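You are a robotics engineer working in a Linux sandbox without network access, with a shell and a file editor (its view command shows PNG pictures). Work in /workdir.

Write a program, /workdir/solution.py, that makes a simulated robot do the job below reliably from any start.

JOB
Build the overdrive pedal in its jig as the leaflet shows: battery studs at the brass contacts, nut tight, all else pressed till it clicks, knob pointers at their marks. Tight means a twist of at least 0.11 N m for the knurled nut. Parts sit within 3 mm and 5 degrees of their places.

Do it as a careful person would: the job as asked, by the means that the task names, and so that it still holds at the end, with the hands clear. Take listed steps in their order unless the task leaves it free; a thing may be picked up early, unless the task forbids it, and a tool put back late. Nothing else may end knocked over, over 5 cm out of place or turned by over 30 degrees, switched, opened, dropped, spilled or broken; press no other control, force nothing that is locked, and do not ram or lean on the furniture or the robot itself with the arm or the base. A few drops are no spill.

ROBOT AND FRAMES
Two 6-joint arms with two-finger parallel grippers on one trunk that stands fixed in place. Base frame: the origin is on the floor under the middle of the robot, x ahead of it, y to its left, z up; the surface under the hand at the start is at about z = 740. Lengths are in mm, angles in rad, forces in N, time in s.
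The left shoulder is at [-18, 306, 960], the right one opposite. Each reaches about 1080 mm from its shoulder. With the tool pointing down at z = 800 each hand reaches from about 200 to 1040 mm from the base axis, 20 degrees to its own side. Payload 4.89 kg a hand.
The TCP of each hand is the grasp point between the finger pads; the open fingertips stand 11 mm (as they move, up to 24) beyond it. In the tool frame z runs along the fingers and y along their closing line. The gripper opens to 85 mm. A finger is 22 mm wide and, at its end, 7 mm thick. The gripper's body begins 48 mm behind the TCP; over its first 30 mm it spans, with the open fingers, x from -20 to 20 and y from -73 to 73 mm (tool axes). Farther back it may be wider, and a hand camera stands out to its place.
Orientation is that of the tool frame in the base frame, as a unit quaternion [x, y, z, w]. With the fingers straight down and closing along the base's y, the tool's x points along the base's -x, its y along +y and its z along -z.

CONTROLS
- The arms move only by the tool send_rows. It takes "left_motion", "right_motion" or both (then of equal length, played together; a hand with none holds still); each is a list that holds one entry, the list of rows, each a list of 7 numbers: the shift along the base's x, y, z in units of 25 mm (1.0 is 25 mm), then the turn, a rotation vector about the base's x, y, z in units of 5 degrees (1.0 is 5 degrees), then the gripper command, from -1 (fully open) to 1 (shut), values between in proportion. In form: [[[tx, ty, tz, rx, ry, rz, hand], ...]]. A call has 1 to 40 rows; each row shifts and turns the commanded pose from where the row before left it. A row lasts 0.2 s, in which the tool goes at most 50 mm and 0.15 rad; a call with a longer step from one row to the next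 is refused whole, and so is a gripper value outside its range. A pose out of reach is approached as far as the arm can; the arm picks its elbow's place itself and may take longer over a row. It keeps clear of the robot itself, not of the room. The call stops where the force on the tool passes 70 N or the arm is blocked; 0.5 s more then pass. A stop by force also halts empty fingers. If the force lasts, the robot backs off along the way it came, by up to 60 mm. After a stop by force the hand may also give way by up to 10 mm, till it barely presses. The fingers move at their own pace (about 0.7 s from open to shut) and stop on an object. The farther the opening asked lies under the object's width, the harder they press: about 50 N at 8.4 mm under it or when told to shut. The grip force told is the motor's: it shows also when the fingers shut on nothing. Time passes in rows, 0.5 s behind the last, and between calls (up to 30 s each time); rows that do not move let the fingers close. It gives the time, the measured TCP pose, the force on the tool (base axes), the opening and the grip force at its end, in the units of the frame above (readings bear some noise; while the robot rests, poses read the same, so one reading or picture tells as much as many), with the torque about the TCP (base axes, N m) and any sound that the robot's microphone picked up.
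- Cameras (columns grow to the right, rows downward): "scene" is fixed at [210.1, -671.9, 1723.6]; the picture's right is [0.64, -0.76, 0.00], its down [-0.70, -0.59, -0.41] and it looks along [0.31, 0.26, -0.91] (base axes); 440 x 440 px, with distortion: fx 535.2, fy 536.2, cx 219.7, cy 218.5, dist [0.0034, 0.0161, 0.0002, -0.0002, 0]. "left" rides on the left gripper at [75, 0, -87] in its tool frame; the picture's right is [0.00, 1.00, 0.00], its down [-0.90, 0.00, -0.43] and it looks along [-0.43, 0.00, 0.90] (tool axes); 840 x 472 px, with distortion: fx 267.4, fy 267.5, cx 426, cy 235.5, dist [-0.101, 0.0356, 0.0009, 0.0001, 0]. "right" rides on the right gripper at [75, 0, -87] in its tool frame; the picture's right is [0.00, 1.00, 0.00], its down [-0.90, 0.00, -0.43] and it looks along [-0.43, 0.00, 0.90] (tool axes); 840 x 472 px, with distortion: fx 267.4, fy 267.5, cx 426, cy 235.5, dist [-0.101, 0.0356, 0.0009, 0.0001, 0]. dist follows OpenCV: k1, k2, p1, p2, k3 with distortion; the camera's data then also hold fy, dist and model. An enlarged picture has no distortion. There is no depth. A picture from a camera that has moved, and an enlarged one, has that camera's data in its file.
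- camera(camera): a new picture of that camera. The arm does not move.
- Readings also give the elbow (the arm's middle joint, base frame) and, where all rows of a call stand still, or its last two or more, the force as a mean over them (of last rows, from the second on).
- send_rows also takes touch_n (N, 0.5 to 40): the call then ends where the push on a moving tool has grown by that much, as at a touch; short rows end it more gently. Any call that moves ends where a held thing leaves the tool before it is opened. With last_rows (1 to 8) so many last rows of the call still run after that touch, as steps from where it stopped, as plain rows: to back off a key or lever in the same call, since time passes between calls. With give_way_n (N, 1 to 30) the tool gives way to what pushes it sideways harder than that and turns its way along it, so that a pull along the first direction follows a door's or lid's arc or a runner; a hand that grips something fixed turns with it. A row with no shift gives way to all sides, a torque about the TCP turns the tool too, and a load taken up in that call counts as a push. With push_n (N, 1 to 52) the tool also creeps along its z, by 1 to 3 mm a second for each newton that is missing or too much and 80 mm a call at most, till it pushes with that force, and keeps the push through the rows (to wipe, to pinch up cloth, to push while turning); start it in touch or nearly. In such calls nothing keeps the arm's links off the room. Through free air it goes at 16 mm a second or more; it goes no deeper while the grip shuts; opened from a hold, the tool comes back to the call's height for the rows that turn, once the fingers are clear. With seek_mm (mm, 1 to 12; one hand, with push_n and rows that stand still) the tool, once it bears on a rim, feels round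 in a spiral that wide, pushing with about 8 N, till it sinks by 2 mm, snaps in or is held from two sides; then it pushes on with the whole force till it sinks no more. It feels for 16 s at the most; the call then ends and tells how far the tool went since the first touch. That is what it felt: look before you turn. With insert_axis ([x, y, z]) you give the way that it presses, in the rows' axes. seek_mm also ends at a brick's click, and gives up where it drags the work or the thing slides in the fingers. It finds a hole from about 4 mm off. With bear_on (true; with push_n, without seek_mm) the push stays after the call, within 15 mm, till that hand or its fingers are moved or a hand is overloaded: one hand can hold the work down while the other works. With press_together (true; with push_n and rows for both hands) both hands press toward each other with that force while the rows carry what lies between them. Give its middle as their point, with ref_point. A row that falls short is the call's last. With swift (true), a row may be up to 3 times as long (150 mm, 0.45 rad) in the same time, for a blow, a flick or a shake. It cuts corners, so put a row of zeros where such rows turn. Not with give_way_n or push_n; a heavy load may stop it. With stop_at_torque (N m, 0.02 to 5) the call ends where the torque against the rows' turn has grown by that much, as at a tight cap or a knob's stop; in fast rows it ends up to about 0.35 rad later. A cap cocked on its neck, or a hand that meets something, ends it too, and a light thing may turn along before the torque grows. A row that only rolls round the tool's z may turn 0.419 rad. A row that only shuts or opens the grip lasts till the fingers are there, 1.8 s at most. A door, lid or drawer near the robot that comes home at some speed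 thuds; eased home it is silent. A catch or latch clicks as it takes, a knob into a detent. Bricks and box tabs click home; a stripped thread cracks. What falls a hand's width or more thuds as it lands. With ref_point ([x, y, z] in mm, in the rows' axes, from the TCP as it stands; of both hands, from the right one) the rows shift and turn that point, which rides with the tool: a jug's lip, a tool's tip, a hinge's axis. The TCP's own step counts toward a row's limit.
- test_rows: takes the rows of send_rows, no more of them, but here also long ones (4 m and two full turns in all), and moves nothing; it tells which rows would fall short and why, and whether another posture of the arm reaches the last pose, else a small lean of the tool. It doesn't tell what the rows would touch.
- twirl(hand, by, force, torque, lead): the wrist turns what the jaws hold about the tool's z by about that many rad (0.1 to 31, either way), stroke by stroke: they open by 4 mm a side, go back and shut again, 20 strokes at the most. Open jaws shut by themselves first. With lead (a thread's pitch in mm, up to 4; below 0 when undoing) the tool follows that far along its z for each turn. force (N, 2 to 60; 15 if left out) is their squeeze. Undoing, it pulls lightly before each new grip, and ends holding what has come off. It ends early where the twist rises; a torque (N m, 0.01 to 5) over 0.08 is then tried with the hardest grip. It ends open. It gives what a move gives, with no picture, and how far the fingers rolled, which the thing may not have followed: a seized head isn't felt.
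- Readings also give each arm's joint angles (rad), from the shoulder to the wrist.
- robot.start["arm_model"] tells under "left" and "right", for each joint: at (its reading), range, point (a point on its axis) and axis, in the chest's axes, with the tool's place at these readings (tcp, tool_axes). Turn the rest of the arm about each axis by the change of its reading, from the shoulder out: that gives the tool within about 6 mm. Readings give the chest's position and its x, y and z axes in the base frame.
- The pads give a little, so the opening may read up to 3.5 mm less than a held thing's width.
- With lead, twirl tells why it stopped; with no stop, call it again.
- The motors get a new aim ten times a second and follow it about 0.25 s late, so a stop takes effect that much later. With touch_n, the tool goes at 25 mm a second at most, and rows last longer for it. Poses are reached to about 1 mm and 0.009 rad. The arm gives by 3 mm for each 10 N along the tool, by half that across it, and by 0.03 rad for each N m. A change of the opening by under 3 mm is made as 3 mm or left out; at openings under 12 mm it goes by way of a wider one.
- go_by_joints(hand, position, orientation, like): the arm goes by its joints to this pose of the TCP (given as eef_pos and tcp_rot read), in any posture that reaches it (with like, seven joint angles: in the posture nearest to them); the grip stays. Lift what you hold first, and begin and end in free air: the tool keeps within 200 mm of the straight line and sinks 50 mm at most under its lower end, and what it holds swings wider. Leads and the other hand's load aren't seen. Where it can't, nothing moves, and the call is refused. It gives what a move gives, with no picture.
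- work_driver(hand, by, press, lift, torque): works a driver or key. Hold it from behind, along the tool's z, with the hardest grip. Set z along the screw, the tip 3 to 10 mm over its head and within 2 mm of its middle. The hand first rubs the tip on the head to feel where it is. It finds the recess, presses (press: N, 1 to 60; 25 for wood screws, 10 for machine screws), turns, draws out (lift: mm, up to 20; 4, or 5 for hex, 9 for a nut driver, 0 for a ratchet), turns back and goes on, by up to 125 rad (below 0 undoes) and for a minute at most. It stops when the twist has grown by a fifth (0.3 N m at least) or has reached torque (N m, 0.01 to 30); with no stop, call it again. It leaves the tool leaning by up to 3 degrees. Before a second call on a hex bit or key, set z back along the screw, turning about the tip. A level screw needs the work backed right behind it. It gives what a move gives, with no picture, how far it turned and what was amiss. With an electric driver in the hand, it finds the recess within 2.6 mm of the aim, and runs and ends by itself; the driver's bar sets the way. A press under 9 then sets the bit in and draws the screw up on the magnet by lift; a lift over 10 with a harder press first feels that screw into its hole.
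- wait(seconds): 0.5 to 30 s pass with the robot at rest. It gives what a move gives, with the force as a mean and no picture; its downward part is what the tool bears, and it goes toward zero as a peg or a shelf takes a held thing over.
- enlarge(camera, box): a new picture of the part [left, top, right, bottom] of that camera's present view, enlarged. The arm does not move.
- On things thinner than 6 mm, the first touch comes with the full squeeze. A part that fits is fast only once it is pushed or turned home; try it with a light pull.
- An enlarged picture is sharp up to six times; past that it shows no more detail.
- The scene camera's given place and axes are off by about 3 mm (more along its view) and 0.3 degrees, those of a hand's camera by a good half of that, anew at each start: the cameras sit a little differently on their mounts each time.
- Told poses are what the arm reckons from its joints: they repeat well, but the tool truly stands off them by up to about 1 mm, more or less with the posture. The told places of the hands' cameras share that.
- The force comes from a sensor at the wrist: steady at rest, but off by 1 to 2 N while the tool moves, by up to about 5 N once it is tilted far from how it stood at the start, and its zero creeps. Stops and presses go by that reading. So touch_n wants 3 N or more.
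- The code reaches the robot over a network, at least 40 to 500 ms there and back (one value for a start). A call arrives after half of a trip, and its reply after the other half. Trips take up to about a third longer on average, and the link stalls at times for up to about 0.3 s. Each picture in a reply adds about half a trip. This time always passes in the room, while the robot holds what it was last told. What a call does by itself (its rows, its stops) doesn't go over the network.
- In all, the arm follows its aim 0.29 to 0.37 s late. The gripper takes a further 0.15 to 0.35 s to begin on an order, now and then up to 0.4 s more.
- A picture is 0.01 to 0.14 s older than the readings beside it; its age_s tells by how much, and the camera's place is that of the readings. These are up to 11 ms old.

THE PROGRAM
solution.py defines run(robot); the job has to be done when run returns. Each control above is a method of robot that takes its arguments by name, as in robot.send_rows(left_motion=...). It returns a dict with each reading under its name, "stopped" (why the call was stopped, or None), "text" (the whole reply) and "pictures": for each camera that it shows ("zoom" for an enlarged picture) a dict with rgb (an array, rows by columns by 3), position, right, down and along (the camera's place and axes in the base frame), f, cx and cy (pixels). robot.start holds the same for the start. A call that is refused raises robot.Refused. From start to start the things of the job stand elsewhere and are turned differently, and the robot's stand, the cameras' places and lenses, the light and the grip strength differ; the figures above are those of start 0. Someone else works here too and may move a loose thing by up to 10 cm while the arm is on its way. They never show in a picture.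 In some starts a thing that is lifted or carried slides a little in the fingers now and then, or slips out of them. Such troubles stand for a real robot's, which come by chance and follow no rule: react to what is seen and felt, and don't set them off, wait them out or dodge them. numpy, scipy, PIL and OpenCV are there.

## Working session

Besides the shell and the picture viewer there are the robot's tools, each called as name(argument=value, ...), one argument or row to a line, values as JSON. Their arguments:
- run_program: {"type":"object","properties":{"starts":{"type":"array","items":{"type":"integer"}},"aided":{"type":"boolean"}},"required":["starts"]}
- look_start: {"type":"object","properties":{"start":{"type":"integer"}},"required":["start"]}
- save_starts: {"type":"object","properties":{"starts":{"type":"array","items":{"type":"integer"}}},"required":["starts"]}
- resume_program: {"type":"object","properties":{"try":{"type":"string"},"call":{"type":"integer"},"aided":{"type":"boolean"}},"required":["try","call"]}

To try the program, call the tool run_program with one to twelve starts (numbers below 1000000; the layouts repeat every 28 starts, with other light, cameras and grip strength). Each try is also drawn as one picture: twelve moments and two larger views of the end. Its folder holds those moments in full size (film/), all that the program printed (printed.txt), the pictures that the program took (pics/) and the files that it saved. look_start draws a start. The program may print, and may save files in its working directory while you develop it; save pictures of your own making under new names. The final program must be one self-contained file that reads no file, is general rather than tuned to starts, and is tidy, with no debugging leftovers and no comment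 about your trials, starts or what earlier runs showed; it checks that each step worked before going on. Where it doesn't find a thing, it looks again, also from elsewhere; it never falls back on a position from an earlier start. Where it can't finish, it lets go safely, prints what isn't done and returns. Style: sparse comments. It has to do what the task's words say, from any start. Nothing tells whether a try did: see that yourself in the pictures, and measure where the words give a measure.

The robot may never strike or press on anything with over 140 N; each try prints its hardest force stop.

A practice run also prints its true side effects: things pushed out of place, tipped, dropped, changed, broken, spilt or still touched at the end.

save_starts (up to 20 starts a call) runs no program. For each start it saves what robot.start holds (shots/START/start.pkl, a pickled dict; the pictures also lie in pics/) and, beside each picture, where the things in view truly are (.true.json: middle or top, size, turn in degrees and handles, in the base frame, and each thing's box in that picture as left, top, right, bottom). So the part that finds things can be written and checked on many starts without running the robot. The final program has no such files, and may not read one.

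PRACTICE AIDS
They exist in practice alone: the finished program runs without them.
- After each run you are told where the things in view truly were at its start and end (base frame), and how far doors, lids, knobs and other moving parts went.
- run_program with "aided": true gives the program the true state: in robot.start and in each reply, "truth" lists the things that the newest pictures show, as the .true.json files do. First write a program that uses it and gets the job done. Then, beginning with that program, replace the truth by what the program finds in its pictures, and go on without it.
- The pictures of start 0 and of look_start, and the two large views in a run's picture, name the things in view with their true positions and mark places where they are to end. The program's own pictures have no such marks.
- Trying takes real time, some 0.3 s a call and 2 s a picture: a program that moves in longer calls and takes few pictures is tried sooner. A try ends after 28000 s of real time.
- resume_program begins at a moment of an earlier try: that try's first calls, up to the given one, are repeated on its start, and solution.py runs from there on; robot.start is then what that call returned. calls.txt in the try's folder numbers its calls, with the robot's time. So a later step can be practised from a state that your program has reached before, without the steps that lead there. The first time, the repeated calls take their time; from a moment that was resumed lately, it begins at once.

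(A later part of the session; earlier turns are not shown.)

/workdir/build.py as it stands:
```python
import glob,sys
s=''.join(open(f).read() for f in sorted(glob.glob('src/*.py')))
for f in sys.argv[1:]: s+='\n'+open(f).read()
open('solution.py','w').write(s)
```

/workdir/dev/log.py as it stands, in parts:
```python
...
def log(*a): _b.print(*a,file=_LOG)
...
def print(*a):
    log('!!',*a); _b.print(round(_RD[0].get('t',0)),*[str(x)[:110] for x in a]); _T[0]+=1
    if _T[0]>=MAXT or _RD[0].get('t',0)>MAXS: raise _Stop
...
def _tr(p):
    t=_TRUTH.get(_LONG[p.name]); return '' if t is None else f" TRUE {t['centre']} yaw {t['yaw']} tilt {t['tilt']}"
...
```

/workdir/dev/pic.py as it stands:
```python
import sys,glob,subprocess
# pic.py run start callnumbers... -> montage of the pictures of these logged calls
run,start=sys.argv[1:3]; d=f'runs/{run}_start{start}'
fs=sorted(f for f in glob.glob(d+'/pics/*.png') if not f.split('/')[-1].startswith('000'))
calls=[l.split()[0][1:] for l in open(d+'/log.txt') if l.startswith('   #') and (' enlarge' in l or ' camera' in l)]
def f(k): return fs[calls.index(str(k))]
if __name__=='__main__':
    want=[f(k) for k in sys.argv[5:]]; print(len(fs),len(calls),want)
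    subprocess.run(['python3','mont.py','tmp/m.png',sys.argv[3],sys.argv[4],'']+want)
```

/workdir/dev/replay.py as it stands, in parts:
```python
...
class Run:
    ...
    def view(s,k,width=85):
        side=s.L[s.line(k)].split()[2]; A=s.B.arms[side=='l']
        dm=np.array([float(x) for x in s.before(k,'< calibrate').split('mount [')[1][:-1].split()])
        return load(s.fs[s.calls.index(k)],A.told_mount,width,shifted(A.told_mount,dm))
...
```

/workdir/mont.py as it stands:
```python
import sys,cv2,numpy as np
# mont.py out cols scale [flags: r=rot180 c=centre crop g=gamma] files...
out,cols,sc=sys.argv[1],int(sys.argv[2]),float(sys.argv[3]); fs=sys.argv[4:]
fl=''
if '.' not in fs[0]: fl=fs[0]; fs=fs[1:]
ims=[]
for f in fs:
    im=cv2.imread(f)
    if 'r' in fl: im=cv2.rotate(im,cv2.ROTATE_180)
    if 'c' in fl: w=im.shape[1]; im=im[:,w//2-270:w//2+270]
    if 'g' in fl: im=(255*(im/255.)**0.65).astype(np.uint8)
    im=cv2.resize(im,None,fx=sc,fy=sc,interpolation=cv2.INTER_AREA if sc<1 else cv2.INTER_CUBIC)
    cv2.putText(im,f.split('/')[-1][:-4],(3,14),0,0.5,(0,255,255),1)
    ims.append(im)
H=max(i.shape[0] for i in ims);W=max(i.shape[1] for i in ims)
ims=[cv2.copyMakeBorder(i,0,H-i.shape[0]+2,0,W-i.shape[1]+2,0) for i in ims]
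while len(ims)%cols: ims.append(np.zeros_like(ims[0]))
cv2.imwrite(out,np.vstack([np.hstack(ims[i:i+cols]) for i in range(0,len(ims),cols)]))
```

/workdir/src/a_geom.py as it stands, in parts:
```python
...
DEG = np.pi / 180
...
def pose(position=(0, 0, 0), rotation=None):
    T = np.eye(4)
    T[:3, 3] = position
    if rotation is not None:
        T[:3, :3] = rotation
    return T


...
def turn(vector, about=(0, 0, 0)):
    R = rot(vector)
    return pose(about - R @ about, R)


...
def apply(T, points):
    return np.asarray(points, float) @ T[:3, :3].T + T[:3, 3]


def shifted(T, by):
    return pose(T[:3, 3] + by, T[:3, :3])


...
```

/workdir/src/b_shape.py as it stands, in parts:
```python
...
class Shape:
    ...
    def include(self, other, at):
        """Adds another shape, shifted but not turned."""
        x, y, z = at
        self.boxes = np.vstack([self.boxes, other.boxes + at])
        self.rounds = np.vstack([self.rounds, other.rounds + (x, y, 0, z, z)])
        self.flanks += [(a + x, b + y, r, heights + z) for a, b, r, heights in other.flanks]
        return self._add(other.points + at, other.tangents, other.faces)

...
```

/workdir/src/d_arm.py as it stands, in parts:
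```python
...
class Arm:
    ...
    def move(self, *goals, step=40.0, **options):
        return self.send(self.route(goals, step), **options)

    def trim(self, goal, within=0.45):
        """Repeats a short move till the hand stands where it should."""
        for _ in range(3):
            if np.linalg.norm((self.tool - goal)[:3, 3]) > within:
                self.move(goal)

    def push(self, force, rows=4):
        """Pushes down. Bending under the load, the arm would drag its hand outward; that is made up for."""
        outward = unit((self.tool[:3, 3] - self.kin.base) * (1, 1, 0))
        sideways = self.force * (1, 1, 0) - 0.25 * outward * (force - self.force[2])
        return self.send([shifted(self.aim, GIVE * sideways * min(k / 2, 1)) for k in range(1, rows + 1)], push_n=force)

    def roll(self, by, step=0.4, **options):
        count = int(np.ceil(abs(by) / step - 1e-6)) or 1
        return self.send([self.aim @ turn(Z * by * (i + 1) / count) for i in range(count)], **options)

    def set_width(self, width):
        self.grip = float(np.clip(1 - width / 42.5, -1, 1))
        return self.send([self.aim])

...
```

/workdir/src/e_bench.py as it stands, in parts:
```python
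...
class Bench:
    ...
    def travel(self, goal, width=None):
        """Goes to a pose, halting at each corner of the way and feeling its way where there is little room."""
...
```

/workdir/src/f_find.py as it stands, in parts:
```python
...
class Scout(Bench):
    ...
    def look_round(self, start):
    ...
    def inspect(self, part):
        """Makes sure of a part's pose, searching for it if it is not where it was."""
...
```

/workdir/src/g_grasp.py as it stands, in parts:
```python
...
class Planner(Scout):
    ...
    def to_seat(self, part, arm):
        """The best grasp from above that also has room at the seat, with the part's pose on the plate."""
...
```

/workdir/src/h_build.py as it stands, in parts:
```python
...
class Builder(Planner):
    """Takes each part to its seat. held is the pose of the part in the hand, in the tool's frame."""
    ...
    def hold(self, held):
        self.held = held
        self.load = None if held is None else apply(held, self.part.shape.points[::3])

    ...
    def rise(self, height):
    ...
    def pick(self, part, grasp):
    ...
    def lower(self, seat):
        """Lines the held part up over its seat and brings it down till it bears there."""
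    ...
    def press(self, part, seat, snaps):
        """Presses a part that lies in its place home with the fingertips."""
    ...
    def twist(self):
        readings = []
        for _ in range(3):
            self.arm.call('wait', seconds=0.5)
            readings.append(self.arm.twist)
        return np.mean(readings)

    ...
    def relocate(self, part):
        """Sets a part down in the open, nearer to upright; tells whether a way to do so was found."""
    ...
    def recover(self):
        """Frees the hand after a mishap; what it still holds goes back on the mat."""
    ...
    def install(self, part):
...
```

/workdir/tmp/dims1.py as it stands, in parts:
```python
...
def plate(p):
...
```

```bash
cd /workdir; cat dev/flow.py; cat dev/mock.py; cat py; python3 dev/pic.py 020 60 3 0.6 448 449 459 2>&1 | tail -1; tail -12 runs/020_start60/log.txt | cut -c1-200
```

```text
# runs solution.run on a crude mock (perception replaced by the truth) to catch plain errors.  usage: ./py dev/flow.py N..
import os; os.makedirs('/workdir/tmp/flow',exist_ok=True); os.chdir('/workdir/tmp/flow')
import solution as S
from dev.world import *
from dev.mock import Mock
class Sim(Mock):
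    def __init__(s,n):
        super().__init__(n); s.start['pictures']={k:dict(v,rgb=v['rgb']*0) for k,v in s.start['pictures'].items()}
        s.J=true_jig(n); s.parts=kit(); true_parts(n,s.parts); s.held=None; s.turned=0; s.r['text']=''; s.home=set()
        s.arms={a:Arm(s,a,s.r) for a in ('left','right')}; s.nn=n
    def reply(s,stopped=None,text=''): return dict(s.r,stopped=stopped,text=text,pictures={})
    def wait(s,seconds): s.r['t']+=seconds; return s.reply()
    def send_rows(s,touch_n=None,push_n=None,stop_at_torque=None,seek_mm=None,**k):
        (key,(rows,)),=k.items(); side=key[:-7]; A=s.arms[side]; text=''; stopped=None
        assert 1<=len(rows)<=40
        for row in rows:
            T=A.tool; spin=np.array(row[3:6])*5*DEG; sh=25*np.array(row[:3])
            roll=np.linalg.norm(np.cross(spin,T[:3,2]))<0.01 and np.linalg.norm(sh)<1e-6
            assert np.linalg.norm(sh)<=50 and np.linalg.norm(spin)<=(0.419 if roll else 0.15),row
            T=pose(T[:3,3]+sh,rot(spin)@T[:3,:3]); w=42.5*(1-row[6])
            if s.held and w>s.held[2]:
                p=s.held[0]; P=p.pose; s.held=None
                if np.linalg.norm((P-s.J@p.seat)[:2,3])>3:
                    P=turn(rotvec(swing(P[:3,:3]@p.rest(P),Z)),p.centre)@P; p.pose=shifted(P,Z*(751-apply(P,p.shape.points)[:,2].min()))
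            if not s.held and w==0 and A.width>1:
                for p in s.parts:
                    tip=apply(inv(p.pose),apply(T,Z*fingertip(A.width)))
                    for line,pw,mid,halves in p.pinches:
                        c=(inv(p.pose)@T)[:3,1]
                        if (p.round or abs(c@line)>.9) and pw<A.width<pw+22 and abs((tip-mid)@c)<3 and np.linalg.norm(tip-mid)<p.radius+8 and (p.name not in s.home): s.held=(p,inv(T)@p.pose,pw)
            if s.held:
                p,H,w=s.held; off=inv(s.J@p.seat)@T@H
                if np.linalg.norm(off[:2,3])<2:
                    if p.name=='nut' and off[2,3]<12: s.turned+=spin@T[:3,2]
                    floor=p.catch if p.name not in s.home else 0
                    if p.name=='nut': floor=max(9-s.turned*1.5/6.283,0)
                    if push_n and push_n>25 and p.name not in s.home: s.home.add(p.name); text='heard: snap'; floor=0
                    if off[2,3]<floor or (push_n and push_n>3): T=shifted(T,Z*(floor-off[2,3])); stopped='touch' if touch_n else None
                    if p.name=='nut':
                        s.r[side+'_moment']=[0,0,max(0,s.turned-37.4)*.6]
                        if stop_at_torque and s.turned>37.5: stopped='torque'
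                p.pose=T@H
            else:
                s.r[side+'_moment']=[0,0,0]
                if touch_n and 20<w<30:
                    b=s.parts[0]; off=apply(inv(s.J@b.seat),apply(T,Z*fingertip(w)))
                    if np.linalg.norm(off[:2])<5 and off[2]<2.8: T=shifted(T,Z*(2.8-off[2])); stopped='touch'
                if push_n and push_n>50 and 'board' not in s.home: s.home.add('board'); text='heard: snap'
            s.r[side+'_eef_pos']=T[:3,3]; s.r[side+'_tcp_rot']=Rotation.from_matrix(T[:3,:3]).as_quat(); s.r[side+'_grip_width']=w; s.r['t']+=0.2
            q=A.kin.inverse(T); assert q is not None; s.r[side+'_joint angles']=list(q)
            if stopped: break
        s.r['t']+=0.8
        return s.reply(stopped,text)
    def camera(s,camera,box=None):
        A=s.arms[camera]; C=A.tool@A.told_mount; p=dict(s.start['pictures'][camera],position=C[:3,3],right=C[:3,0],down=C[:3,1],along=C[:3,2])
        if box: assert 0<=box[0]<box[2]<=840 and 0<=box[1]<box[3]<=472,box
        return dict(text='',stopped=None,pictures={camera:p,'zoom':p})
    enlarge=camera
def locate(B,views):
    for p,q in zip(B.parts,W.parts):
        if not p.fitted: p.pose,p.doubt=q.pose.copy(),2.
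S.Scout.locate=locate
S.Scout.match=lambda B,p,*a:(9,W.parts[B.parts.index(p)].pose.copy())
S.support=lambda *a,**k:(.6,99); S.find_mat=lambda v:W.J; S.find_leaflet=lambda v,j:true_leaflet(W.nn)
for n in map(int,sys.argv[1:]):
    W=Sim(n); t0=time.time(); S._T[0]=0; S.MAXT=4; S.MAXS=2000; S.run(W); __import__('builtins').print('layout',n,'cpu %.0f'%(time.time()-t0))
# kinematic stand-in for the robot: perfect tracking, blank pictures
import pickle,numpy as np,copy
from scipy.spatial.transform import Rotation as Ro
from dev.truth import all_truth
class Mock:
    class Refused(Exception): pass
    def __init__(s,n):
        s.start=pickle.load(open(f'/workdir/shots/{n}/start.pkl','rb')); s.r={k:v for k,v in s.start.items() if k!='pictures'}
        T=all_truth()[n]; s.start['truth']=[dict(v,name=k) for k,v in T.items()]; s.n=0
    def send_rows(s,**k):
        for side in ('left','right'):
            for row in k.get(side+'_motion',[[]])[0]:
                assert np.linalg.norm(row[:3])<=2.001 and (np.linalg.norm(row[3:6])*np.pi/36<=0.1501 or np.linalg.norm(row[:3])<1e-6),row
                s.r[side+'_eef_pos']=np.array(s.r[side+'_eef_pos'])+25*np.array(row[:3])
                s.r[side+'_tcp_rot']=(Ro.from_rotvec(np.array(row[3:6])*np.pi/36)*Ro.from_quat(s.r[side+'_tcp_rot'])).as_quat()
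                s.r[side+'_grip_width']=42.5*(1-row[6]); s.r['t']+=0.2
        s.r['t']=round(s.r['t']+0.7,1); s.n+=1
        return dict(s.r)
    def camera(s,camera): return dict(s.r,pictures={camera:s.start['pictures'][camera],'zoom':s.start['pictures'][camera]})
    def enlarge(s,camera,box): return s.camera(camera)
#!/bin/bash
cd /workdir; PYTHONPATH=$PYTHONPATH:/workdir exec python3 "$@"
97 97 ['runs/020_start60/pics/497_zoom.png', 'runs/020_start60/pics/498_zoom.png', 'runs/020_start60/pics/509_zoom.png']
   #456 t707.0 r send_rows 1  [782.5, -23.8, 814.9] lean 0 q6 2.81 F [0.0, -0.8, 1.3] M 0.04 w 24.8 
   #457 t709.5 r send_rows 9 {'touch_n': 12} [782.0, -24.1, 859.8] lean 0 q6 2.81 F [0.0, 0.3, 0.5] M 0.02 w 24.8 
> sits yellow knob
> sight_plate
   #458 t709.5 r enlarge  {'camera': 'right', 'box': [324, 149, 538, 363]}
      support in sight_plate: 0.57 of 802 at [768.53, -37.83, 752.25] yaw -44.9 tilt 0.1
< sight_plate cpu 0.1 [768.53, -37.83, 752.25] yaw -44.9 tilt 0.1
   #459 t709.5 r enlarge  {'camera': 'right', 'box': [392, 202, 464, 274]}
      support in sits: 0.58 of 191 at [782.76, -23.74, 786.48] yaw -40.8 tilt 0.1
< sits cpu 0.1 True TRUE [783.0, -24.0, 794.0] yaw -27.0 tilt 0
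   #460 t714.0 r send_rows 16 {'touch_n': 12} [781.9, -24.2, 939.9] lean 0 q6 2.81 F [0.7, 0.2, -0.9] M 0.02 w 24.8 
!! the pedal is built
```

View /workdir/tmp/m.png

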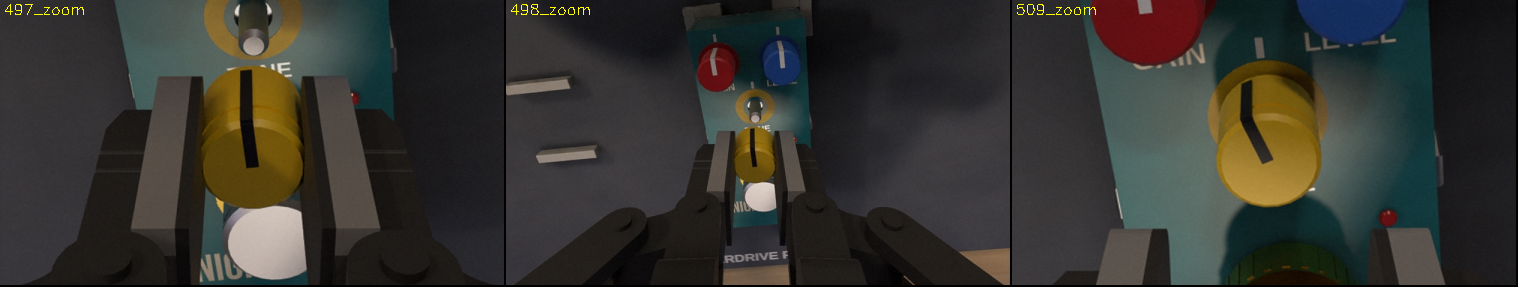

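```bash
cd /workdir; cat > dev/e4.py <<'EOF'

MAXT,MAXS=30,520
def tell(B,p,tag):
    B.arm.view(apply(B.plate@p.seat,p.shape.centre),p.radius+8); log('**',tag,p.name,_tr(p),'snaps',B.arm.snaps,'pops',B.arm.pops)
def regrip(B,p):
    arm=B.arm; goal=B.plate@p.seat@B.grasp.tool; goal=pose(goal[:3,3],arm.aim[:3,:3])
    arm.move(shifted(goal,Z*30),goal,step=5,touch_n=7); arm.trim(goal,0.7); z=B.twist(); arm.set_width(0); return z
def _run(robot):
    B=Builder(robot); B.look_round(robot.start); B.install(B.parts[0])
    for p,err in ((B.parts[8],0),(B.parts[6],15),(B.parts[7],40)):
        try:
            B.setbacks=0
            for _ in range(3):
                B.inspect(p); plan=B.to_seat(p,B.arm)
                if plan: break
                B.relocate(p)
            grasp,seat=plan; arm=B.arm
            B.pick(p,grasp); B.lower(seat@turn(Z*err*DEG)); s0=arm.snaps
            tell(B,p,f'lowered err {err}')
            for f in (12,22):
                if arm.snaps==s0: arm.push(f); tell(B,p,f'pushed {f}')
            arm.push(2); tell(B,p,'eased')
            arm.set_width(grasp.release); B.hold(None); tell(B,p,'opened'); B.rise(45); tell(B,p,'risen')
            p.pose=B.plate@seat; p.doubt=0
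            if arm.snaps==s0:
                back=arm.aim
                B.press(p,seat,s0+1); tell(B,p,'pressed'); B.travel(back,grasp.release)
            if arm.snaps>s0 and err<30:
                z=regrip(B,p); tell(B,p,'regripped')
                sgn=1 if arm.wrist<2 else -1
                for k in range(4):
                    arm.roll(sgn*0.07,0.035,stop_at_torque=0.12); tell(B,p,f'rolled {sgn} twist {B.twist()-z:.3f}')
                arm.set_width(grasp.release); tell(B,p,'opened'); B.rise(45); tell(B,p,'risen')
                if err:
                    regrip(B,p); n=arm.pops
                    for k in range(8):
                        if arm.pops==n: arm.move(shifted(arm.aim,Z*2),step=1); tell(B,p,'pulled')
                    if arm.pops>n:
                        arm.move(shifted(arm.aim,-Z*25),step=2.5,touch_n=6); s0=arm.snaps
                        for f in (12,22,32):
                            if arm.snaps==s0: arm.push(f); tell(B,p,f'pushed {f}')
                    arm.push(2); arm.set_width(grasp.release); B.rise(45); tell(B,p,'risen')
            p.fitted=True; B.built.include(p.shape,p.seat[:3,3])
        except Trouble as t:
            print(t); B.recover()
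EOF
python3 build.py dev/log.py dev/e4.py
```

```text
(no output)
```

run_program(
  starts=[1,13,23],
  aided=true,
)

```text
start 1: the program ran to its end; ended at 202 s after 158 calls; force stops 0; side effects: none; picture: runs/021_start1/film.png
truly, at the start (base frame, mm): block battery middle [407.0, -189.0, 759.0], turned 147.0 degrees; circuit board middle [343.0, -176.0, 772.0], turned -178.0 degrees; amplifier chip middle [539.0, -538.0, 755.0], turned 167.0 degrees; pedal cover middle [347.0, -365.0, 765.0], turned 12.0 degrees; knurled nut middle [340.0, -676.0, 755.0], turned -156.0 degrees; foot switch cap middle [337.0, -797.0, 757.0], turned -113.0 degrees; red knob middle [438.0, -649.0, 759.0], turned 89.0 degrees; yellow knob middle [475.0, -723.0, 759.0], turned 177.0 degrees; blue knob middle [552.0, -688.0, 759.0], turned -91.0 degrees; pedal base plate middle [466.0, -471.0, 760.0], turned -90.0 degrees; pedal kit board middle [446.0, -471.0, 749.0], turned -90.0 degrees; pedal leaflet middle [754.0, -471.0, 873.0], turned -80.0 degrees; yellow kids t-shirt middle [662.0, -23.0, 767.0], its own corners (two of the hem, then the upper outer ends) [[593.0, -7.0, 741.0], [728.0, 87.0, 747.0], [738.0, -49.0, 742.0], [660.0, -36.0, 741.0]], the middle of its top edge [724.0, -51.0, 746.0], 20% lying open
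truly, at the end (base frame, mm): block battery middle [407.0, -189.0, 759.0], turned 147.0 degrees; circuit board middle [480.0, -470.0, 785.0], turned -90.0 degrees; amplifier chip middle [539.0, -538.0, 755.0], turned 167.0 degrees; pedal cover middle [347.0, -365.0, 765.0], turned 12.0 degrees; knurled nut middle [340.0, -676.0, 755.0], turned -156.0 degrees; foot switch cap middle [337.0, -797.0, 757.0], turned -113.0 degrees; red knob middle [526.0, -685.0, 759.0], turned 97.0 degrees; yellow knob middle [486.0, -470.0, 794.0], turned -104.0 degrees; blue knob middle [512.0, -485.0, 794.0], turned -50.0 degrees; pedal base plate middle [466.0, -470.0, 760.0], turned -90.0 degrees; pedal kit board middle [446.0, -471.0, 749.0], turned -90.0 degrees; pedal leaflet middle [754.0, -471.0, 873.0], turned -80.0 degrees
169 it is no longer where it was seen

start 13: the program ran to its end; ended at 388 s after 255 calls; force stops 0; side effects: none; picture: runs/021_start13/film.png
truly, at the start (base frame, mm): block battery middle [559.0, 28.0, 759.0], turned -13.0 degrees; circuit board middle [683.0, 59.0, 779.0], turned -45.0 degrees; amplifier chip middle [665.0, -117.0, 755.0], turned 24.0 degrees; pedal cover middle [774.0, -163.0, 765.0], turned 155.0 degrees; knurled nut middle [863.0, -273.0, 755.0], turned -175.0 degrees; foot switch cap middle [1028.0, -219.0, 757.0], turned 68.0 degrees; red knob middle [866.0, -86.0, 759.0], turned 66.0 degrees; yellow knob middle [924.0, -254.0, 759.0], turned 52.0 degrees; blue knob middle [991.0, -123.0, 759.0], turned 137.0 degrees; pedal base plate middle [769.0, -39.0, 760.0], turned -45.0 degrees; yellow kids t-shirt middle [591.0, 417.0, 767.0], its own corners (two of the hem, then the upper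 outer ends) [[531.0, 379.0, 741.0], [559.0, 541.0, 747.0], [663.0, 452.0, 742.0], [599.0, 406.0, 741.0]], the middle of its top edge [654.0, 441.0, 746.0], 20% lying open; pedal kit board middle [754.0, -53.0, 749.0], turned -45.0 degrees
truly, at the end (base frame, mm): block battery middle [559.0, 27.0, 759.0], turned -13.0 degrees; circuit board middle [776.0, -25.0, 788.0], turned -43.0 degrees; amplifier chip middle [665.0, -117.0, 755.0], turned 24.0 degrees; pedal cover middle [774.0, -163.0, 765.0], turned 155.0 degrees; knurled nut middle [863.0, -273.0, 755.0], turned -175.0 degrees; foot switch cap middle [1028.0, -219.0, 757.0], turned 68.0 degrees; red knob middle [787.0, 8.0, 798.0], turned -46.0 degrees; yellow knob middle [780.0, -21.0, 797.0], turned -60.0 degrees; blue knob middle [943.0, -140.0, 759.0], turned 171.0 degrees; pedal base plate middle [766.0, -35.0, 764.0], turned -43.0 degrees; pedal kit board middle [754.0, -53.0, 749.0], turned -45.0 degrees; pedal leaflet middle [968.0, 141.0, 873.0], turned -35.0 degrees
60 board: a move ended early: stopped in row 3 (right hand): the held thing left the tool; the commanded pose is 
384 a move ended early: stopped in row 14 (right hand): the held thing left the tool; the commanded pose is now th

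start 23: the program ran to its end; ended at 323 s after 254 calls; force stops 0; side effects: none; picture: runs/021_start23/film.png
truly, at the start (base frame, mm): block battery middle [523.0, -228.0, 759.0], turned 123.0 degrees; circuit board middle [473.0, -393.0, 772.0], turned -179.0 degrees; amplifier chip middle [378.0, -502.0, 755.0], turned -111.0 degrees; pedal cover middle [458.0, -636.0, 765.0], turned -25.0 degrees; knurled nut middle [436.0, -731.0, 755.0], turned -90.0 degrees; foot switch cap middle [467.0, -785.0, 757.0], turned -116.0 degrees; red knob middle [550.0, -717.0, 759.0], turned -109.0 degrees; yellow knob middle [530.0, -790.0, 759.0], turned 177.0 degrees; blue knob middle [605.0, -721.0, 759.0], turned 160.0 degrees; pedal base plate middle [516.0, -521.0, 760.0], turned -90.0 degrees; pedal kit board middle [496.0, -521.0, 749.0], turned -90.0 degrees; yellow kids t-shirt middle [712.0, -73.0, 767.0], its own corners (two of the hem, then the upper outer ends) [[643.0, -57.0, 741.0], [778.0, 37.0, 747.0], [789.0, -99.0, 742.0], [710.0, -86.0, 741.0]], the middle of its top edge [774.0, -101.0, 746.0], 20% lying open
truly, at the end (base frame, mm): block battery middle [523.0, -228.0, 759.0], turned 123.0 degrees; circuit board middle [535.0, -514.0, 788.0], turned -85.0 degrees; amplifier chip middle [378.0, -502.0, 755.0], turned -111.0 degrees; pedal cover middle [458.0, -636.0, 765.0], turned -25.0 degrees; knurled nut middle [436.0, -731.0, 755.0], turned -90.0 degrees; foot switch cap middle [467.0, -785.0, 757.0], turned -116.0 degrees; red knob middle [565.0, -496.0, 798.0], turned -105.0 degrees; yellow knob middle [417.0, -544.0, 759.0], turned -180.0 degrees; blue knob middle [407.0, -459.0, 759.0], turned 160.0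 degrees; pedal kit board middle [496.0, -521.0, 749.0], turned -90.0 degrees; pedal base plate middle [520.0, -515.0, 764.0], turned -85.0 degrees; pedal leaflet middle [803.0, -532.0, 873.0], turned -76.0 degrees
42 board: it is no longer where it was seen
97 board: a move ended early: stopped in row 3 (right hand): the held thing left the tool; the commanded pose is 
181 it has slipped in the fingers
309 no clear way was found
```

```bash
cd /workdir; for s in 1 13 23; do echo == $s; grep -E '^\*\*|^!!|heard|^< lower' runs/021_start$s/log.txt | sed -E 's/send_rows//; s/lean [0-9]+ //' | cut -c1-170; done
```

```text
== 1
< lower cpu 0.3 [-0.0, 0.42, 0.93] yaw 0.2 tilt 0.4
   #52 t80.2 r  4 {'push_n': 30} [465.3, -470.5, 787.5] q6 -0.46 F [-3.3, 0.7, 30.4] M -0.17 w 28.1 heard: snap
< lower cpu 0.3 [0.57, 0.22, 2.33] yaw 0.3 tilt 0.4
** lowered err 0 yellow knob  TRUE [487.0, -471.0, 795.0] yaw -88.0 tilt 0 snaps 1 pops 0
** pushed 12 yellow knob  TRUE [487.0, -471.0, 795.0] yaw -88.0 tilt 0 snaps 1 pops 0
** pushed 22 yellow knob  TRUE [487.0, -471.0, 795.0] yaw -88.0 tilt 0 snaps 1 pops 0
** eased yellow knob  TRUE [486.0, -471.0, 795.0] yaw -88.0 tilt 0 snaps 1 pops 0
** opened yellow knob  TRUE [486.0, -471.0, 795.0] yaw -88.0 tilt 0 snaps 1 pops 0
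** risen yellow knob  TRUE [486.0, -471.0, 795.0] yaw -88.0 tilt 0 snaps 1 pops 0
   #88 t124.9 r  4 {'push_n': 30} [486.7, -471.5, 825.1] q6 -2.02 F [-2.3, 1.1, 28.5] M 0.01 w 0.0 heard: snap
** pressed yellow knob  TRUE [487.0, -471.0, 794.0] yaw -88.0 tilt 0 snaps 2 pops 0
** regripped yellow knob  TRUE [486.0, -471.0, 794.0] yaw -88.0 tilt 0 snaps 2 pops 0
** rolled 1 twist 0.007 yellow knob  TRUE [486.0, -471.0, 794.0] yaw -92.0 tilt 0 snaps 2 pops 0
** rolled 1 twist 0.014 yellow knob  TRUE [486.0, -471.0, 794.0] yaw -96.0 tilt 0 snaps 2 pops 0
** rolled 1 twist 0.027 yellow knob  TRUE [486.0, -471.0, 794.0] yaw -100.0 tilt 0 snaps 2 pops 0
** rolled 1 twist -0.009 yellow knob  TRUE [486.0, -471.0, 794.0] yaw -104.0 tilt 0 snaps 2 pops 0
** opened yellow knob  TRUE [486.0, -471.0, 794.0] yaw -104.0 tilt 0 snaps 2 pops 0
** risen yellow knob  TRUE [486.0, -471.0, 794.0] yaw -104.0 tilt 0 snaps 2 pops 0
!! it is no longer where it was seen
< lower cpu 0.3 [0.05, 0.07, 2.22] yaw 0.1 tilt 0.2
** lowered err 40 blue knob  TRUE [513.0, -487.0, 795.0] yaw -50.0 tilt 0 snaps 2 pops 0
** pushed 12 blue knob  TRUE [513.0, -487.0, 795.0] yaw -50.0 tilt 0 snaps 2 pops 0
   #151 t196.7 r  4 {'push_n': 22} [512.2, -485.9, 814.2] q6 -1.27 F [-1.7, 3.3, 20.9] M 0.01 w 16.0 heard: snap
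** pushed 22 blue knob  TRUE [512.0, -486.0, 794.0] yaw -50.0 tilt 0 snaps 3 pops 0
** eased blue knob  TRUE [512.0, -486.0, 794.0] yaw -50.0 tilt 0 snaps 3 pops 0
** opened blue knob  TRUE [511.0, -485.0, 795.0] yaw -50.0 tilt 1 snaps 3 pops 0
** risen blue knob  TRUE [512.0, -485.0, 794.0] yaw -50.0 tilt 0 snaps 3 pops 0
== 13
!! board: a move ended early: stopped in row 3 (right hand): the held thing left the tool; the commanded pose is now the measured one
< lower cpu 0.3 [0.25, -0.12, 0.53] yaw 0.2 tilt 0.1
   #83 t134.9 r  4 {'push_n': 42} [768.3, -41.2, 788.0] q6 -0.46 F [-3.5, -1.6, 40.8] M -0.02 w 27.9 heard: snap
< lower cpu 0.3 [0.62, 0.34, 0.39] yaw 0.1 tilt 0.4
** lowered err 0 yellow knob  TRUE [783.0, -25.0, 795.0] yaw -45.0 tilt 1 snaps 1 pops 0
** pushed 12 yellow knob  TRUE [783.0, -25.0, 795.0] yaw -45.0 tilt 1 snaps 1 pops 0
   #108 t174.8 r  4 {'push_n': 22} [782.4, -24.7, 813.4] q6 1.53 F [-2.0, -2.5, 21.0] M 0.01 w 16.0 heard: snap
** pushed 22 yellow knob  TRUE [783.0, -25.0, 794.0] yaw -45.0 tilt 1 snaps 2 pops 0
** eased yellow knob  TRUE [782.0, -25.0, 794.0] yaw -45.0 tilt 1 snaps 2 pops 0
** opened yellow knob  TRUE [782.0, -25.0, 794.0] yaw -45.0 tilt 0 snaps 2 pops 0
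** risen yellow knob  TRUE [782.0, -25.0, 794.0] yaw -45.0 tilt 0 snaps 2 pops 0
** regripped yellow knob  TRUE [782.0, -25.0, 794.0] yaw -45.0 tilt 0 snaps 2 pops 0
** rolled 1 twist 0.020 yellow knob  TRUE [782.0, -25.0, 794.0] yaw -49.0 tilt 0 snaps 2 pops 0
** rolled 1 twist 0.010 yellow knob  TRUE [782.0, -25.0, 794.0] yaw -53.0 tilt 0 snaps 2 pops 0
** rolled 1 twist 0.010 yellow knob  TRUE [782.0, -25.0, 794.0] yaw -57.0 tilt 0 snaps 2 pops 0
** rolled 1 twist 0.000 yellow knob  TRUE [782.0, -25.0, 794.0] yaw -61.0 tilt 0 snaps 2 pops 0
** opened yellow knob  TRUE [782.0, -25.0, 794.0] yaw -61.0 tilt 0 snaps 2 pops 0
** risen yellow knob  TRUE [782.0, -25.0, 794.0] yaw -61.0 tilt 0 snaps 2 pops 0
< lower cpu 0.2 [0.12, 0.56, 2.17] yaw -0.1 tilt 0.1
** lowered err 15 red knob  TRUE [790.0, 4.0, 795.0] yaw -31.0 tilt 0 snaps 2 pops 0
** pushed 12 red knob  TRUE [790.0, 4.0, 795.0] yaw -31.0 tilt 0 snaps 2 pops 0
** pushed 22 red knob  TRUE [791.0, 4.0, 794.0] yaw -31.0 tilt 0 snaps 2 pops 0
** eased red knob  TRUE [790.0, 4.0, 795.0] yaw -31.0 tilt 0 snaps 2 pops 0
** opened red knob  TRUE [790.0, 4.0, 795.0] yaw -31.0 tilt 0 snaps 2 pops 0
** risen red knob  TRUE [790.0, 4.0, 795.0] yaw -31.0 tilt 0 snaps 2 pops 0
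   #177 t272.1 r  4 {'push_n': 30} [789.4, 4.2, 825.4] q6 1.15 F [-3.0, -0.4, 28.3] M 0.01 w 0.0 heard: snap
** pressed red knob  TRUE [790.0, 4.0, 794.0] yaw -31.0 tilt 0 snaps 3 pops 0
** regripped red knob  TRUE [790.0, 4.0, 794.0] yaw -31.0 tilt 0 snaps 3 pops 0
** rolled 1 twist 0.017 red knob  TRUE [790.0, 4.0, 794.0] yaw -35.0 tilt 0 snaps 3 pops 0
** rolled 1 twist 0.027 red knob  TRUE [790.0, 4.0, 794.0] yaw -39.0 tilt 0 snaps 3 pops 0
** rolled 1 twist 0.017 red knob  TRUE [790.0, 4.0, 794.0] yaw -43.0 tilt 0 snaps 3 pops 0
** rolled 1 twist 0.014 red knob  TRUE [790.0, 4.0, 794.0] yaw -47.0 tilt 0 snaps 3 pops 0
** opened red knob  TRUE [790.0, 4.0, 794.0] yaw -47.0 tilt 0 snaps 3 pops 0
** risen red knob  TRUE [790.0, 4.0, 794.0] yaw -47.0 tilt 0 snaps 3 pops 0
** pulled red knob  TRUE [790.0, 4.0, 795.0] yaw -47.0 tilt 0 snaps 3 pops 0
** pulled red knob  TRUE [790.0, 4.0, 797.0] yaw -47.0 tilt 0 snaps 3 pops 0
** pulled red knob  TRUE [790.0, 4.0, 799.0] yaw -47.0 tilt 0 snaps 3 pops 0
** pulled red knob  TRUE [789.0, 4.0, 801.0] yaw -47.0 tilt 0 snaps 3 pops 0
** pulled red knob  TRUE [789.0, 4.0, 803.0] yaw -47.0 tilt 0 snaps 3 pops 0
** pulled red knob  TRUE [790.0, 4.0, 805.0] yaw -47.0 tilt 0 snaps 3 pops 0
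** pulled red knob  TRUE [790.0, 4.0, 807.0] yaw -47.0 tilt 0 snaps 3 pops 0
** pulled red knob  TRUE [790.0, 4.0, 809.0] yaw -47.0 tilt 0 snaps 3 pops 0
** risen red knob  TRUE [787.0, 8.0, 798.0] yaw -46.0 tilt 1 snaps 3 pops 0
!! a move ended early: stopped in row 14 (right hand): the held thing left the tool; the commanded pose is now the measured one
== 23
!! board: it is no longer where it was seen
!! board: a move ended early: stopped in row 3 (right hand): the held thing left the tool; the commanded pose is now the measured one
< lower cpu 0.3 [0.24, 0.09, 0.73] yaw 0.1 tilt 0.3
   #118 t157.9 r  4 {'push_n': 42} [514.8, -520.3, 787.9] q6 -0.51 F [-3.2, 1.3, 39.9] M -0.06 w 27.9 heard: snap
!! it has slipped in the fingers
< lower cpu 0.3 [0.02, 0.62, 2.08] yaw -0.1 tilt 0.2
** lowered err 15 red knob  TRUE [563.0, -505.0, 795.0] yaw -95.0 tilt 0 snaps 1 pops 0
** pushed 12 red knob  TRUE [563.0, -505.0, 795.0] yaw -95.0 tilt 1 snaps 1 pops 0
** pushed 22 red knob  TRUE [563.0, -505.0, 794.0] yaw -95.0 tilt 1 snaps 1 pops 0
** eased red knob  TRUE [563.0, -505.0, 795.0] yaw -95.0 tilt 0 snaps 1 pops 0
** opened red knob  TRUE [563.0, -505.0, 795.0] yaw -95.0 tilt 0 snaps 1 pops 0
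** risen red knob  TRUE [563.0, -505.0, 795.0] yaw -95.0 tilt 0 snaps 1 pops 0
   #177 t237.0 r  4 {'push_n': 30} [561.6, -504.7, 825.2] q6 -0.44 F [-5.0, 2.4, 29.5] M -0.02 w 0.0 heard: snap
** pressed red knob  TRUE [563.0, -505.0, 794.0] yaw -95.0 tilt 0 snaps 2 pops 0
** regripped red knob  TRUE [563.0, -505.0, 794.0] yaw -95.0 tilt 0 snaps 2 pops 0
** rolled 1 twist 0.020 red knob  TRUE [563.0, -505.0, 794.0] yaw -98.0 tilt 0 snaps 2 pops 0
** rolled 1 twist 0.013 red knob  TRUE [563.0, -505.0, 794.0] yaw -102.0 tilt 0 snaps 2 pops 0
** rolled 1 twist 0.020 red knob  TRUE [563.0, -505.0, 794.0] yaw -106.0 tilt 0 snaps 2 pops 0
** rolled 1 twist 0.024 red knob  TRUE [563.0, -505.0, 794.0] yaw -110.0 tilt 0 snaps 2 pops 0
** opened red knob  TRUE [563.0, -505.0, 794.0] yaw -110.0 tilt 0 snaps 2 pops 0
** risen red knob  TRUE [563.0, -505.0, 794.0] yaw -110.0 tilt 0 snaps 2 pops 0
** pulled red knob  TRUE [563.0, -505.0, 795.0] yaw -110.0 tilt 0 snaps 2 pops 0
** pulled red knob  TRUE [563.0, -505.0, 797.0] yaw -110.0 tilt 0 snaps 2 pops 0
** pulled red knob  TRUE [563.0, -505.0, 799.0] yaw -110.0 tilt 0 snaps 2 pops 0
** pulled red knob  TRUE [563.0, -505.0, 801.0] yaw -110.0 tilt 0 snaps 2 pops 0
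** pulled red knob  TRUE [563.0, -505.0, 803.0] yaw -110.0 tilt 0 snaps 2 pops 0
** pulled red knob  TRUE [563.0, -505.0, 805.0] yaw -110.0 tilt 0 snaps 2 pops 0
** pulled red knob  TRUE [562.0, -505.0, 807.0] yaw -110.0 tilt 0 snaps 2 pops 0
** pulled red knob  TRUE [562.0, -505.0, 809.0] yaw -110.0 tilt 0 snaps 2 pops 0
** risen red knob  TRUE [565.0, -496.0, 798.0] yaw -105.0 tilt 2 snaps 2 pops 0
!! no clear way was found
```

```bash
cd /workdir
awk '/> pick yellow/{f=1} f' runs/021_start23/log.txt | cut -c1-200 | head -100
```

```text
> pick yellow knob
   #127 t169.5 r send_rows 4  [530.0, -789.1, 832.4] lean 0 q6 -1.14 F [-0.2, -0.3, -0.2] M -0.02 w 26.7 
   #128 t170.6 r send_rows 2  [530.1, -789.2, 825.3] lean 0 q6 -1.13 F [0.0, -0.2, -0.2] M -0.01 w 26.7 
   #129 t170.6 r enlarge  {'camera': 'right', 'box': [389, 203, 461, 275]}
      support in pick: 0.70 of 191 at [530.33, -789.22, 751.22] yaw 178.1 tilt 0.0
   #130 t173.4 r send_rows 10 {'touch_n': 7} [530.4, -789.5, 779.7] lean 0 q6 -1.13 F [-0.2, 0.1, -0.6] M -0.01 w 26.7 
   #131 t174.9 r send_rows 1  [530.5, -789.5, 779.7] lean 0 q6 -1.13 F [-0.2, 0.2, -0.1] M -0.01 w 15.5 
   #132 t176.4 r send_rows 4 {'touch_n': 12} [530.6, -789.7, 800.0] lean 0 q6 -1.13 F [-0.7, -0.1, -0.4] M -0.03 w 15.5 
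< pick cpu 0.1 [-0.12, -0.09, 28.48] yaw 15.5 tilt 179.5
> lower
   #133 t177.7 r send_rows 3  [530.4, -789.1, 849.4] lean 0 q6 -1.13 F [-0.3, 0.0, -0.7] M -0.02 w 15.5 
   #134 t181.2 r send_rows 14  [535.3, -520.2, 850.6] lean 0 q6 -2.33 F [-0.3, -0.4, 0.0] M -0.02 w 13.3 
> sight_held
   #135 t181.2 r enlarge  {'camera': 'right', 'box': [379, 236, 469, 326]}
      support in sight_held: 0.04 of 95 at [535.54, -519.9, 822.05] yaw -89.4 tilt 0.4
      support in sight_held: 0.13 of 97 at [536.41, -522.72, 821.04] yaw -89.9 tilt 11.9
< sight_held cpu 0.1 False [3.1, -0.13, 29.5] yaw 15.8 tilt 168.1 centre [ 536.8 -524.8  829.1] TRUE [535.0, -520.0, 876.0] yaw -96.0 tilt 4
!! it has slipped in the fingers
> recover
   #136 t183.1 r send_rows 5 {'touch_n': 12} [535.8, -520.3, 873.5] lean 0 q6 -2.33 F [-0.9, 0.2, -0.5] M -0.02 w 13.3 
> put_down
   #137 t186.7 r send_rows 14  [414.5, -547.4, 848.9] lean 12 q6 -0.83 F [-0.6, -1.0, -0.3] M 0.01 w 13.3 
   #138 t188.0 r send_rows 3  [415.3, -547.7, 795.8] lean 12 q6 -0.83 F [-0.3, -0.4, -0.1] M -0.00 w 13.3 
   #139 t190.7 r send_rows 10 {'touch_n': 4} [414.9, -547.8, 776.2] lean 12 q6 -0.84 F [-1.1, -0.2, -0.1] M 0.01 w 13.3 
   #140 t191.9 r send_rows 1  [414.9, -547.4, 776.7] lean 12 q6 -0.84 F [-1.0, 1.0, 2.4] M 0.02 w 24.8 
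   #141 t194.4 r send_rows 9 {'touch_n': 12} [415.0, -547.4, 821.1] lean 12 q6 -0.84 F [-1.1, -0.5, 0.1] M -0.00 w 24.8 
< put_down cpu 0.1 [406.0, -550.0, 756.1] yaw 178.2 tilt 0.0
< recover cpu 0.2 
> close_look red knob
   #142 t195.6 r send_rows 2  [415.7, -547.3, 834.7] lean 12 q6 -0.84 F [-0.6, -0.6, 0.3] M -0.01 w 24.8 
   #143 t197.3 r send_rows 5  [577.0, -616.3, 843.4] lean 0 q6 -0.61 F [-0.1, -0.1, -0.3] M -0.02 w 85.2 
   #144 t197.3 r enlarge  {'camera': 'right', 'box': [241, 156, 315, 229]}
   #145 t199.3 r send_rows 6  [576.7, -817.3, 843.9] lean 0 q6 -0.85 F [-0.6, -0.2, 0.1] M -0.03 w 85.2 
   #146 t199.3 r enlarge  {'camera': 'right', 'box': [535, 155, 609, 229]}
      support in close_look: 0.63 of 371 at [550.31, -716.47, 751.5] yaw -108.0 tilt 0.0
      support in close_look: 0.56 of 371 at [550.31, -716.47, 751.5] yaw -108.0 tilt 0.0
< close_look cpu 0.9 True [550.4, -716.5, 759.6] yaw -108.0 tilt 0.0 TRUE [550.0, -717.0, 759.0] yaw -109.0 tilt 0
> to_seat red knob
< to_seat cpu 0.8 right w 16.3 open 26.8 tool [0.0, 0.0, 28.79] yaw -85.9 tilt 180.0 pick lean 0
> pick red knob
   #147 t202.4 r send_rows 4  [550.2, -716.2, 832.4] lean 0 q6 -0.54 F [-0.1, -0.7, -0.1] M -0.02 w 26.4 
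   #148 t203.5 r send_rows 2  [550.2, -716.3, 824.8] lean 0 q6 -0.53 F [-0.3, 0.3, 0.2] M -0.01 w 26.4 
   #149 t203.5 r enlarge  {'camera': 'right', 'box': [389, 205, 461, 277]}
      support in pick: 0.74 of 183 at [550.07, -716.31, 751.51] yaw -108.0 tilt 0.0
   #150 t206.1 r send_rows 9 {'touch_n': 7} [550.2, -716.4, 780.1] lean 0 q6 -0.54 F [-0.1, -0.3, -0.2] M -0.01 w 26.4 
   #151 t207.6 r send_rows 1  [550.2, -716.3, 780.2] lean 0 q6 -0.54 F [0.0, 0.2, -0.2] M -0.02 w 16.4 
   #152 t209.1 r send_rows 4 {'touch_n': 12} [550.0, -716.0, 800.4] lean 0 q6 -0.54 F [0.2, -0.3, -0.7] M -0.03 w 16.4 
< pick cpu 0.1 [0.18, -0.01, 28.69] yaw -85.7 tilt 179.9
> lower
   #153 t210.4 r send_rows 3  [550.3, -716.2, 850.1] lean 0 q6 -0.54 F [0.0, -0.4, -0.8] M -0.02 w 16.4 
   #154 t212.3 r send_rows 6  [561.9, -505.5, 850.0] lean 0 q6 -0.77 F [0.2, -0.1, -0.1] M -0.01 w 16.1 
> sight_held
   #155 t212.3 r enlarge  {'camera': 'right', 'box': [380, 236, 470, 326]}
      support in sight_held: 0.53 of 140 at [562.14, -504.99, 821.15] yaw -79.2 tilt 0.2
      support in sight_held: 0.54 of 139 at [561.57, -505.19, 821.85] yaw -78.8 tilt 0.7
< sight_held cpu 0.1 True [-0.1, 0.31, 28.69] yaw -81.5 tilt 179.9 centre [ 562.  -505.1  829.4] TRUE [562.0, -505.0, 829.0] yaw -100.0 tilt 0
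> sight_plate
   #156 t212.3 r enlarge  {'camera': 'right', 'box': [292, 28, 561, 297]}
      support in sight_plate: 0.58 of 660 at [516.44, -520.19, 750.81] yaw -89.7 tilt 0.2
< sight_plate cpu 0.0 [516.44, -520.19, 750.81] yaw -89.7 tilt 0.2
   #157 t213.7 r send_rows 2  [562.0, -505.2, 849.2] lean 0 q6 -0.85 F [-1.0, -0.4, -0.3] M -0.02 w 16.1 
   #158 t215.4 r send_rows 4 {'touch_n': 10} [562.8, -505.1, 829.4] lean 0 q6 -0.86 F [-0.5, 0.1, 0.2] M -0.02 w 16.1 
   #159 t217.5 r send_rows 7 {'touch_n': 6} [562.9, -505.3, 815.6] lean 0 q6 -0.85 F [-0.2, 0.0, 0.0] M -0.01 w 16.1 stopped in row 7 (right hand): TOUCH
< lower cpu 0.3 [0.02, 0.62, 2.08] yaw -0.1 tilt 0.2
   #160 t217.5 r enlarge  {'camera': 'right', 'box': [385, 238, 466, 318]}
** lowered err 15 red knob  TRUE [563.0, -505.0, 795.0] yaw -95.0 tilt 0 snaps 1 pops 0
   #161 t219.0 r send_rows 4 {'push_n': 12} [562.8, -505.5, 815.3] lean 0 q6 -0.85 F [-0.7, 0.5, 12.0] M -0.00 w 16.1 
   #162 t219.0 r enlarge  {'camera': 'right', 'box': [386, 238, 466, 319]}
** pushed 12 red knob  TRUE [563.0, -505.0, 795.0] yaw -95.0 tilt 1 snaps 1 pops 0
   #163 t220.6 r send_rows 4 {'push_n': 22} [562.8, -505.5, 815.1] lean 0 q6 -0.85 F [-2.5, 1.6, 21.3] M -0.01 w 16.1 
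   #164 t220.6 r enlarge  {'camera': 'right', 'box': [386, 239, 466, 319]}
** pushed 22 red knob  TRUE [563.0, -505.0, 794.0] yaw -95.0 tilt 1 snaps 1 pops 0
   #165 t222.2 r send_rows 4 {'push_n': 2} [562.9, -505.0, 815.5] lean 0 q6 -0.85 F [-0.8, -1.1, 2.4] M -0.01 w 16.1 
   #166 t222.2 r enlarge  {'camera': 'right', 'box': [385, 238, 465, 318]}
** eased red knob  TRUE [563.0, -505.0, 795.0] yaw -95.0 tilt 0 snaps 1 pops 0
   #167 t223.6 r send_rows 1  [562.7, -505.0, 814.8] lean 0 q6 -0.85 F [-0.2, -0.1, 0.2] M -0.01 w 24.8 
   #168 t223.6 r enlarge  {'camera': 'right', 'box': [384, 239, 465, 319]}
** opened red knob  TRUE [563.0, -505.0, 795.0] yaw -95.0 tilt 0 snaps 1 pops 0
   #169 t226.1 r send_rows 9 {'touch_n': 12} [562.4, -505.0, 859.4] lean 0 q6 -0.85 F [-0.3, -0.3, -0.1] M -0.04 w 24.8 
   #170 t226.1 r enlarge  {'camera': 'right', 'box': [389, 203, 461, 275]}
** risen red knob  TRUE [563.0, -505.0, 795.0] yaw -95.0 tilt 0 snaps 1 pops 0
> press red knob
   #171 t227.9 r send_rows 5  [561.8, -504.6, 872.8] lean 0 q6 -0.44 F [-0.6, -0.2, 0.1] M -0.04 w 0.0 
   #172 t228.8 r send_rows 1  [563.0, -505.7, 871.8] lean 0 q6 -0.44 F [-0.2, 0.0, -0.4] M -0.02 w 0.0 
   #173 t229.7 r send_rows 1  [562.9, -505.6, 871.9] lean 0 q6 -0.44 F [-0.6, -0.3, -0.3] M -0.02 w 0.0 
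   #174 t230.6 r send_rows 1  [561.6, -504.4, 871.9] lean 0 q6 -0.44 F [-0.4, -0.3, -0.7] M -0.02 w 0.0 
   #175 t234.0 r send_rows 13 {'touch_n': 6} [561.9, -504.3, 826.7] lean 0 q6 -0.44 F [-0.7, -0.5, 1.6] M -0.01 w 0.0 stopped in row 13 (right hand): TOUCH
   #176 t235.5 r send_rows 4 {'push_n': 18} [561.9, -504.5, 826.2] lean 0 q6 -0.44 F [-1.4, 0.8, 17.3] M -0.00 w 0.0 
   #177 t237.0 r send_rows 4 {'push_n': 30} [561.6, -504.7, 825.2] lean 0 q6 -0.44 F [-5.0, 2.4, 29.5] M -0.02 w 0.0 heard: snap
   #178 t238.5 r send_rows 4 {'push_n': 2} [561.4, -504.8, 825.6] lean 0 q6 -0.44 F [1.2, -0.1, 3.1] M -0.01 w 0.0 
   #179 t241.2 r send_rows 10 {'touch_n': 12} [561.0, -504.4, 872.1] lean 0 q6 -0.44 F [-0.8, -0.6, -0.7] M -0.03 w 0.0 
< press cpu 0.1 True
   #180 t241.2 r enlarge  {'camera': 'right', 'box': [388, 197, 460, 269]}
** pressed red knob  TRUE [563.0, -505.0, 794.0] yaw -95.0 tilt 0 snaps 2 pops 0
   #181 t243.0 r send_rows 5  [562.3, -504.6, 859.6] lean 0 q6 -0.85 F [0.0, 0.0, 0.1] M -0.01 w 24.8 
   #182 t245.7 r send_rows 10 {'touch_n': 7} [562.4, -505.2, 813.2] lean 0 q6 -0.85 F [-0.7, 0.0, 0.2] M -0.01 w 24.8 
   #183 t246.7 r wait  {'seconds': 0.5} [562.4, -505.2, 813.3] lean 0 q6 -0.85 F [-0.5, 0.1, 0.5] M -0.02 w 24.8 
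   #184 t247.8 r wait  {'seconds': 0.5} [562.4, -505.2, 813.3] lean 0 q6 -0.85 F [-0.7, 0.0, 0.5] M -0.02 w 24.8 
   #185 t248.9 r wait  {'seconds': 0.5} [562.4, -505.2, 813.3] lean 0 q6 -0.85 F [-0.9, 0.2, 0.6] M -0.02 w 24.8 
   #186 t250.4 r send_rows 1  [562.5, -505.3, 813.4] lean 0 q6 -0.85 F [-0.5, -0.1, 0.7] M -0.01 w 16.1 
```

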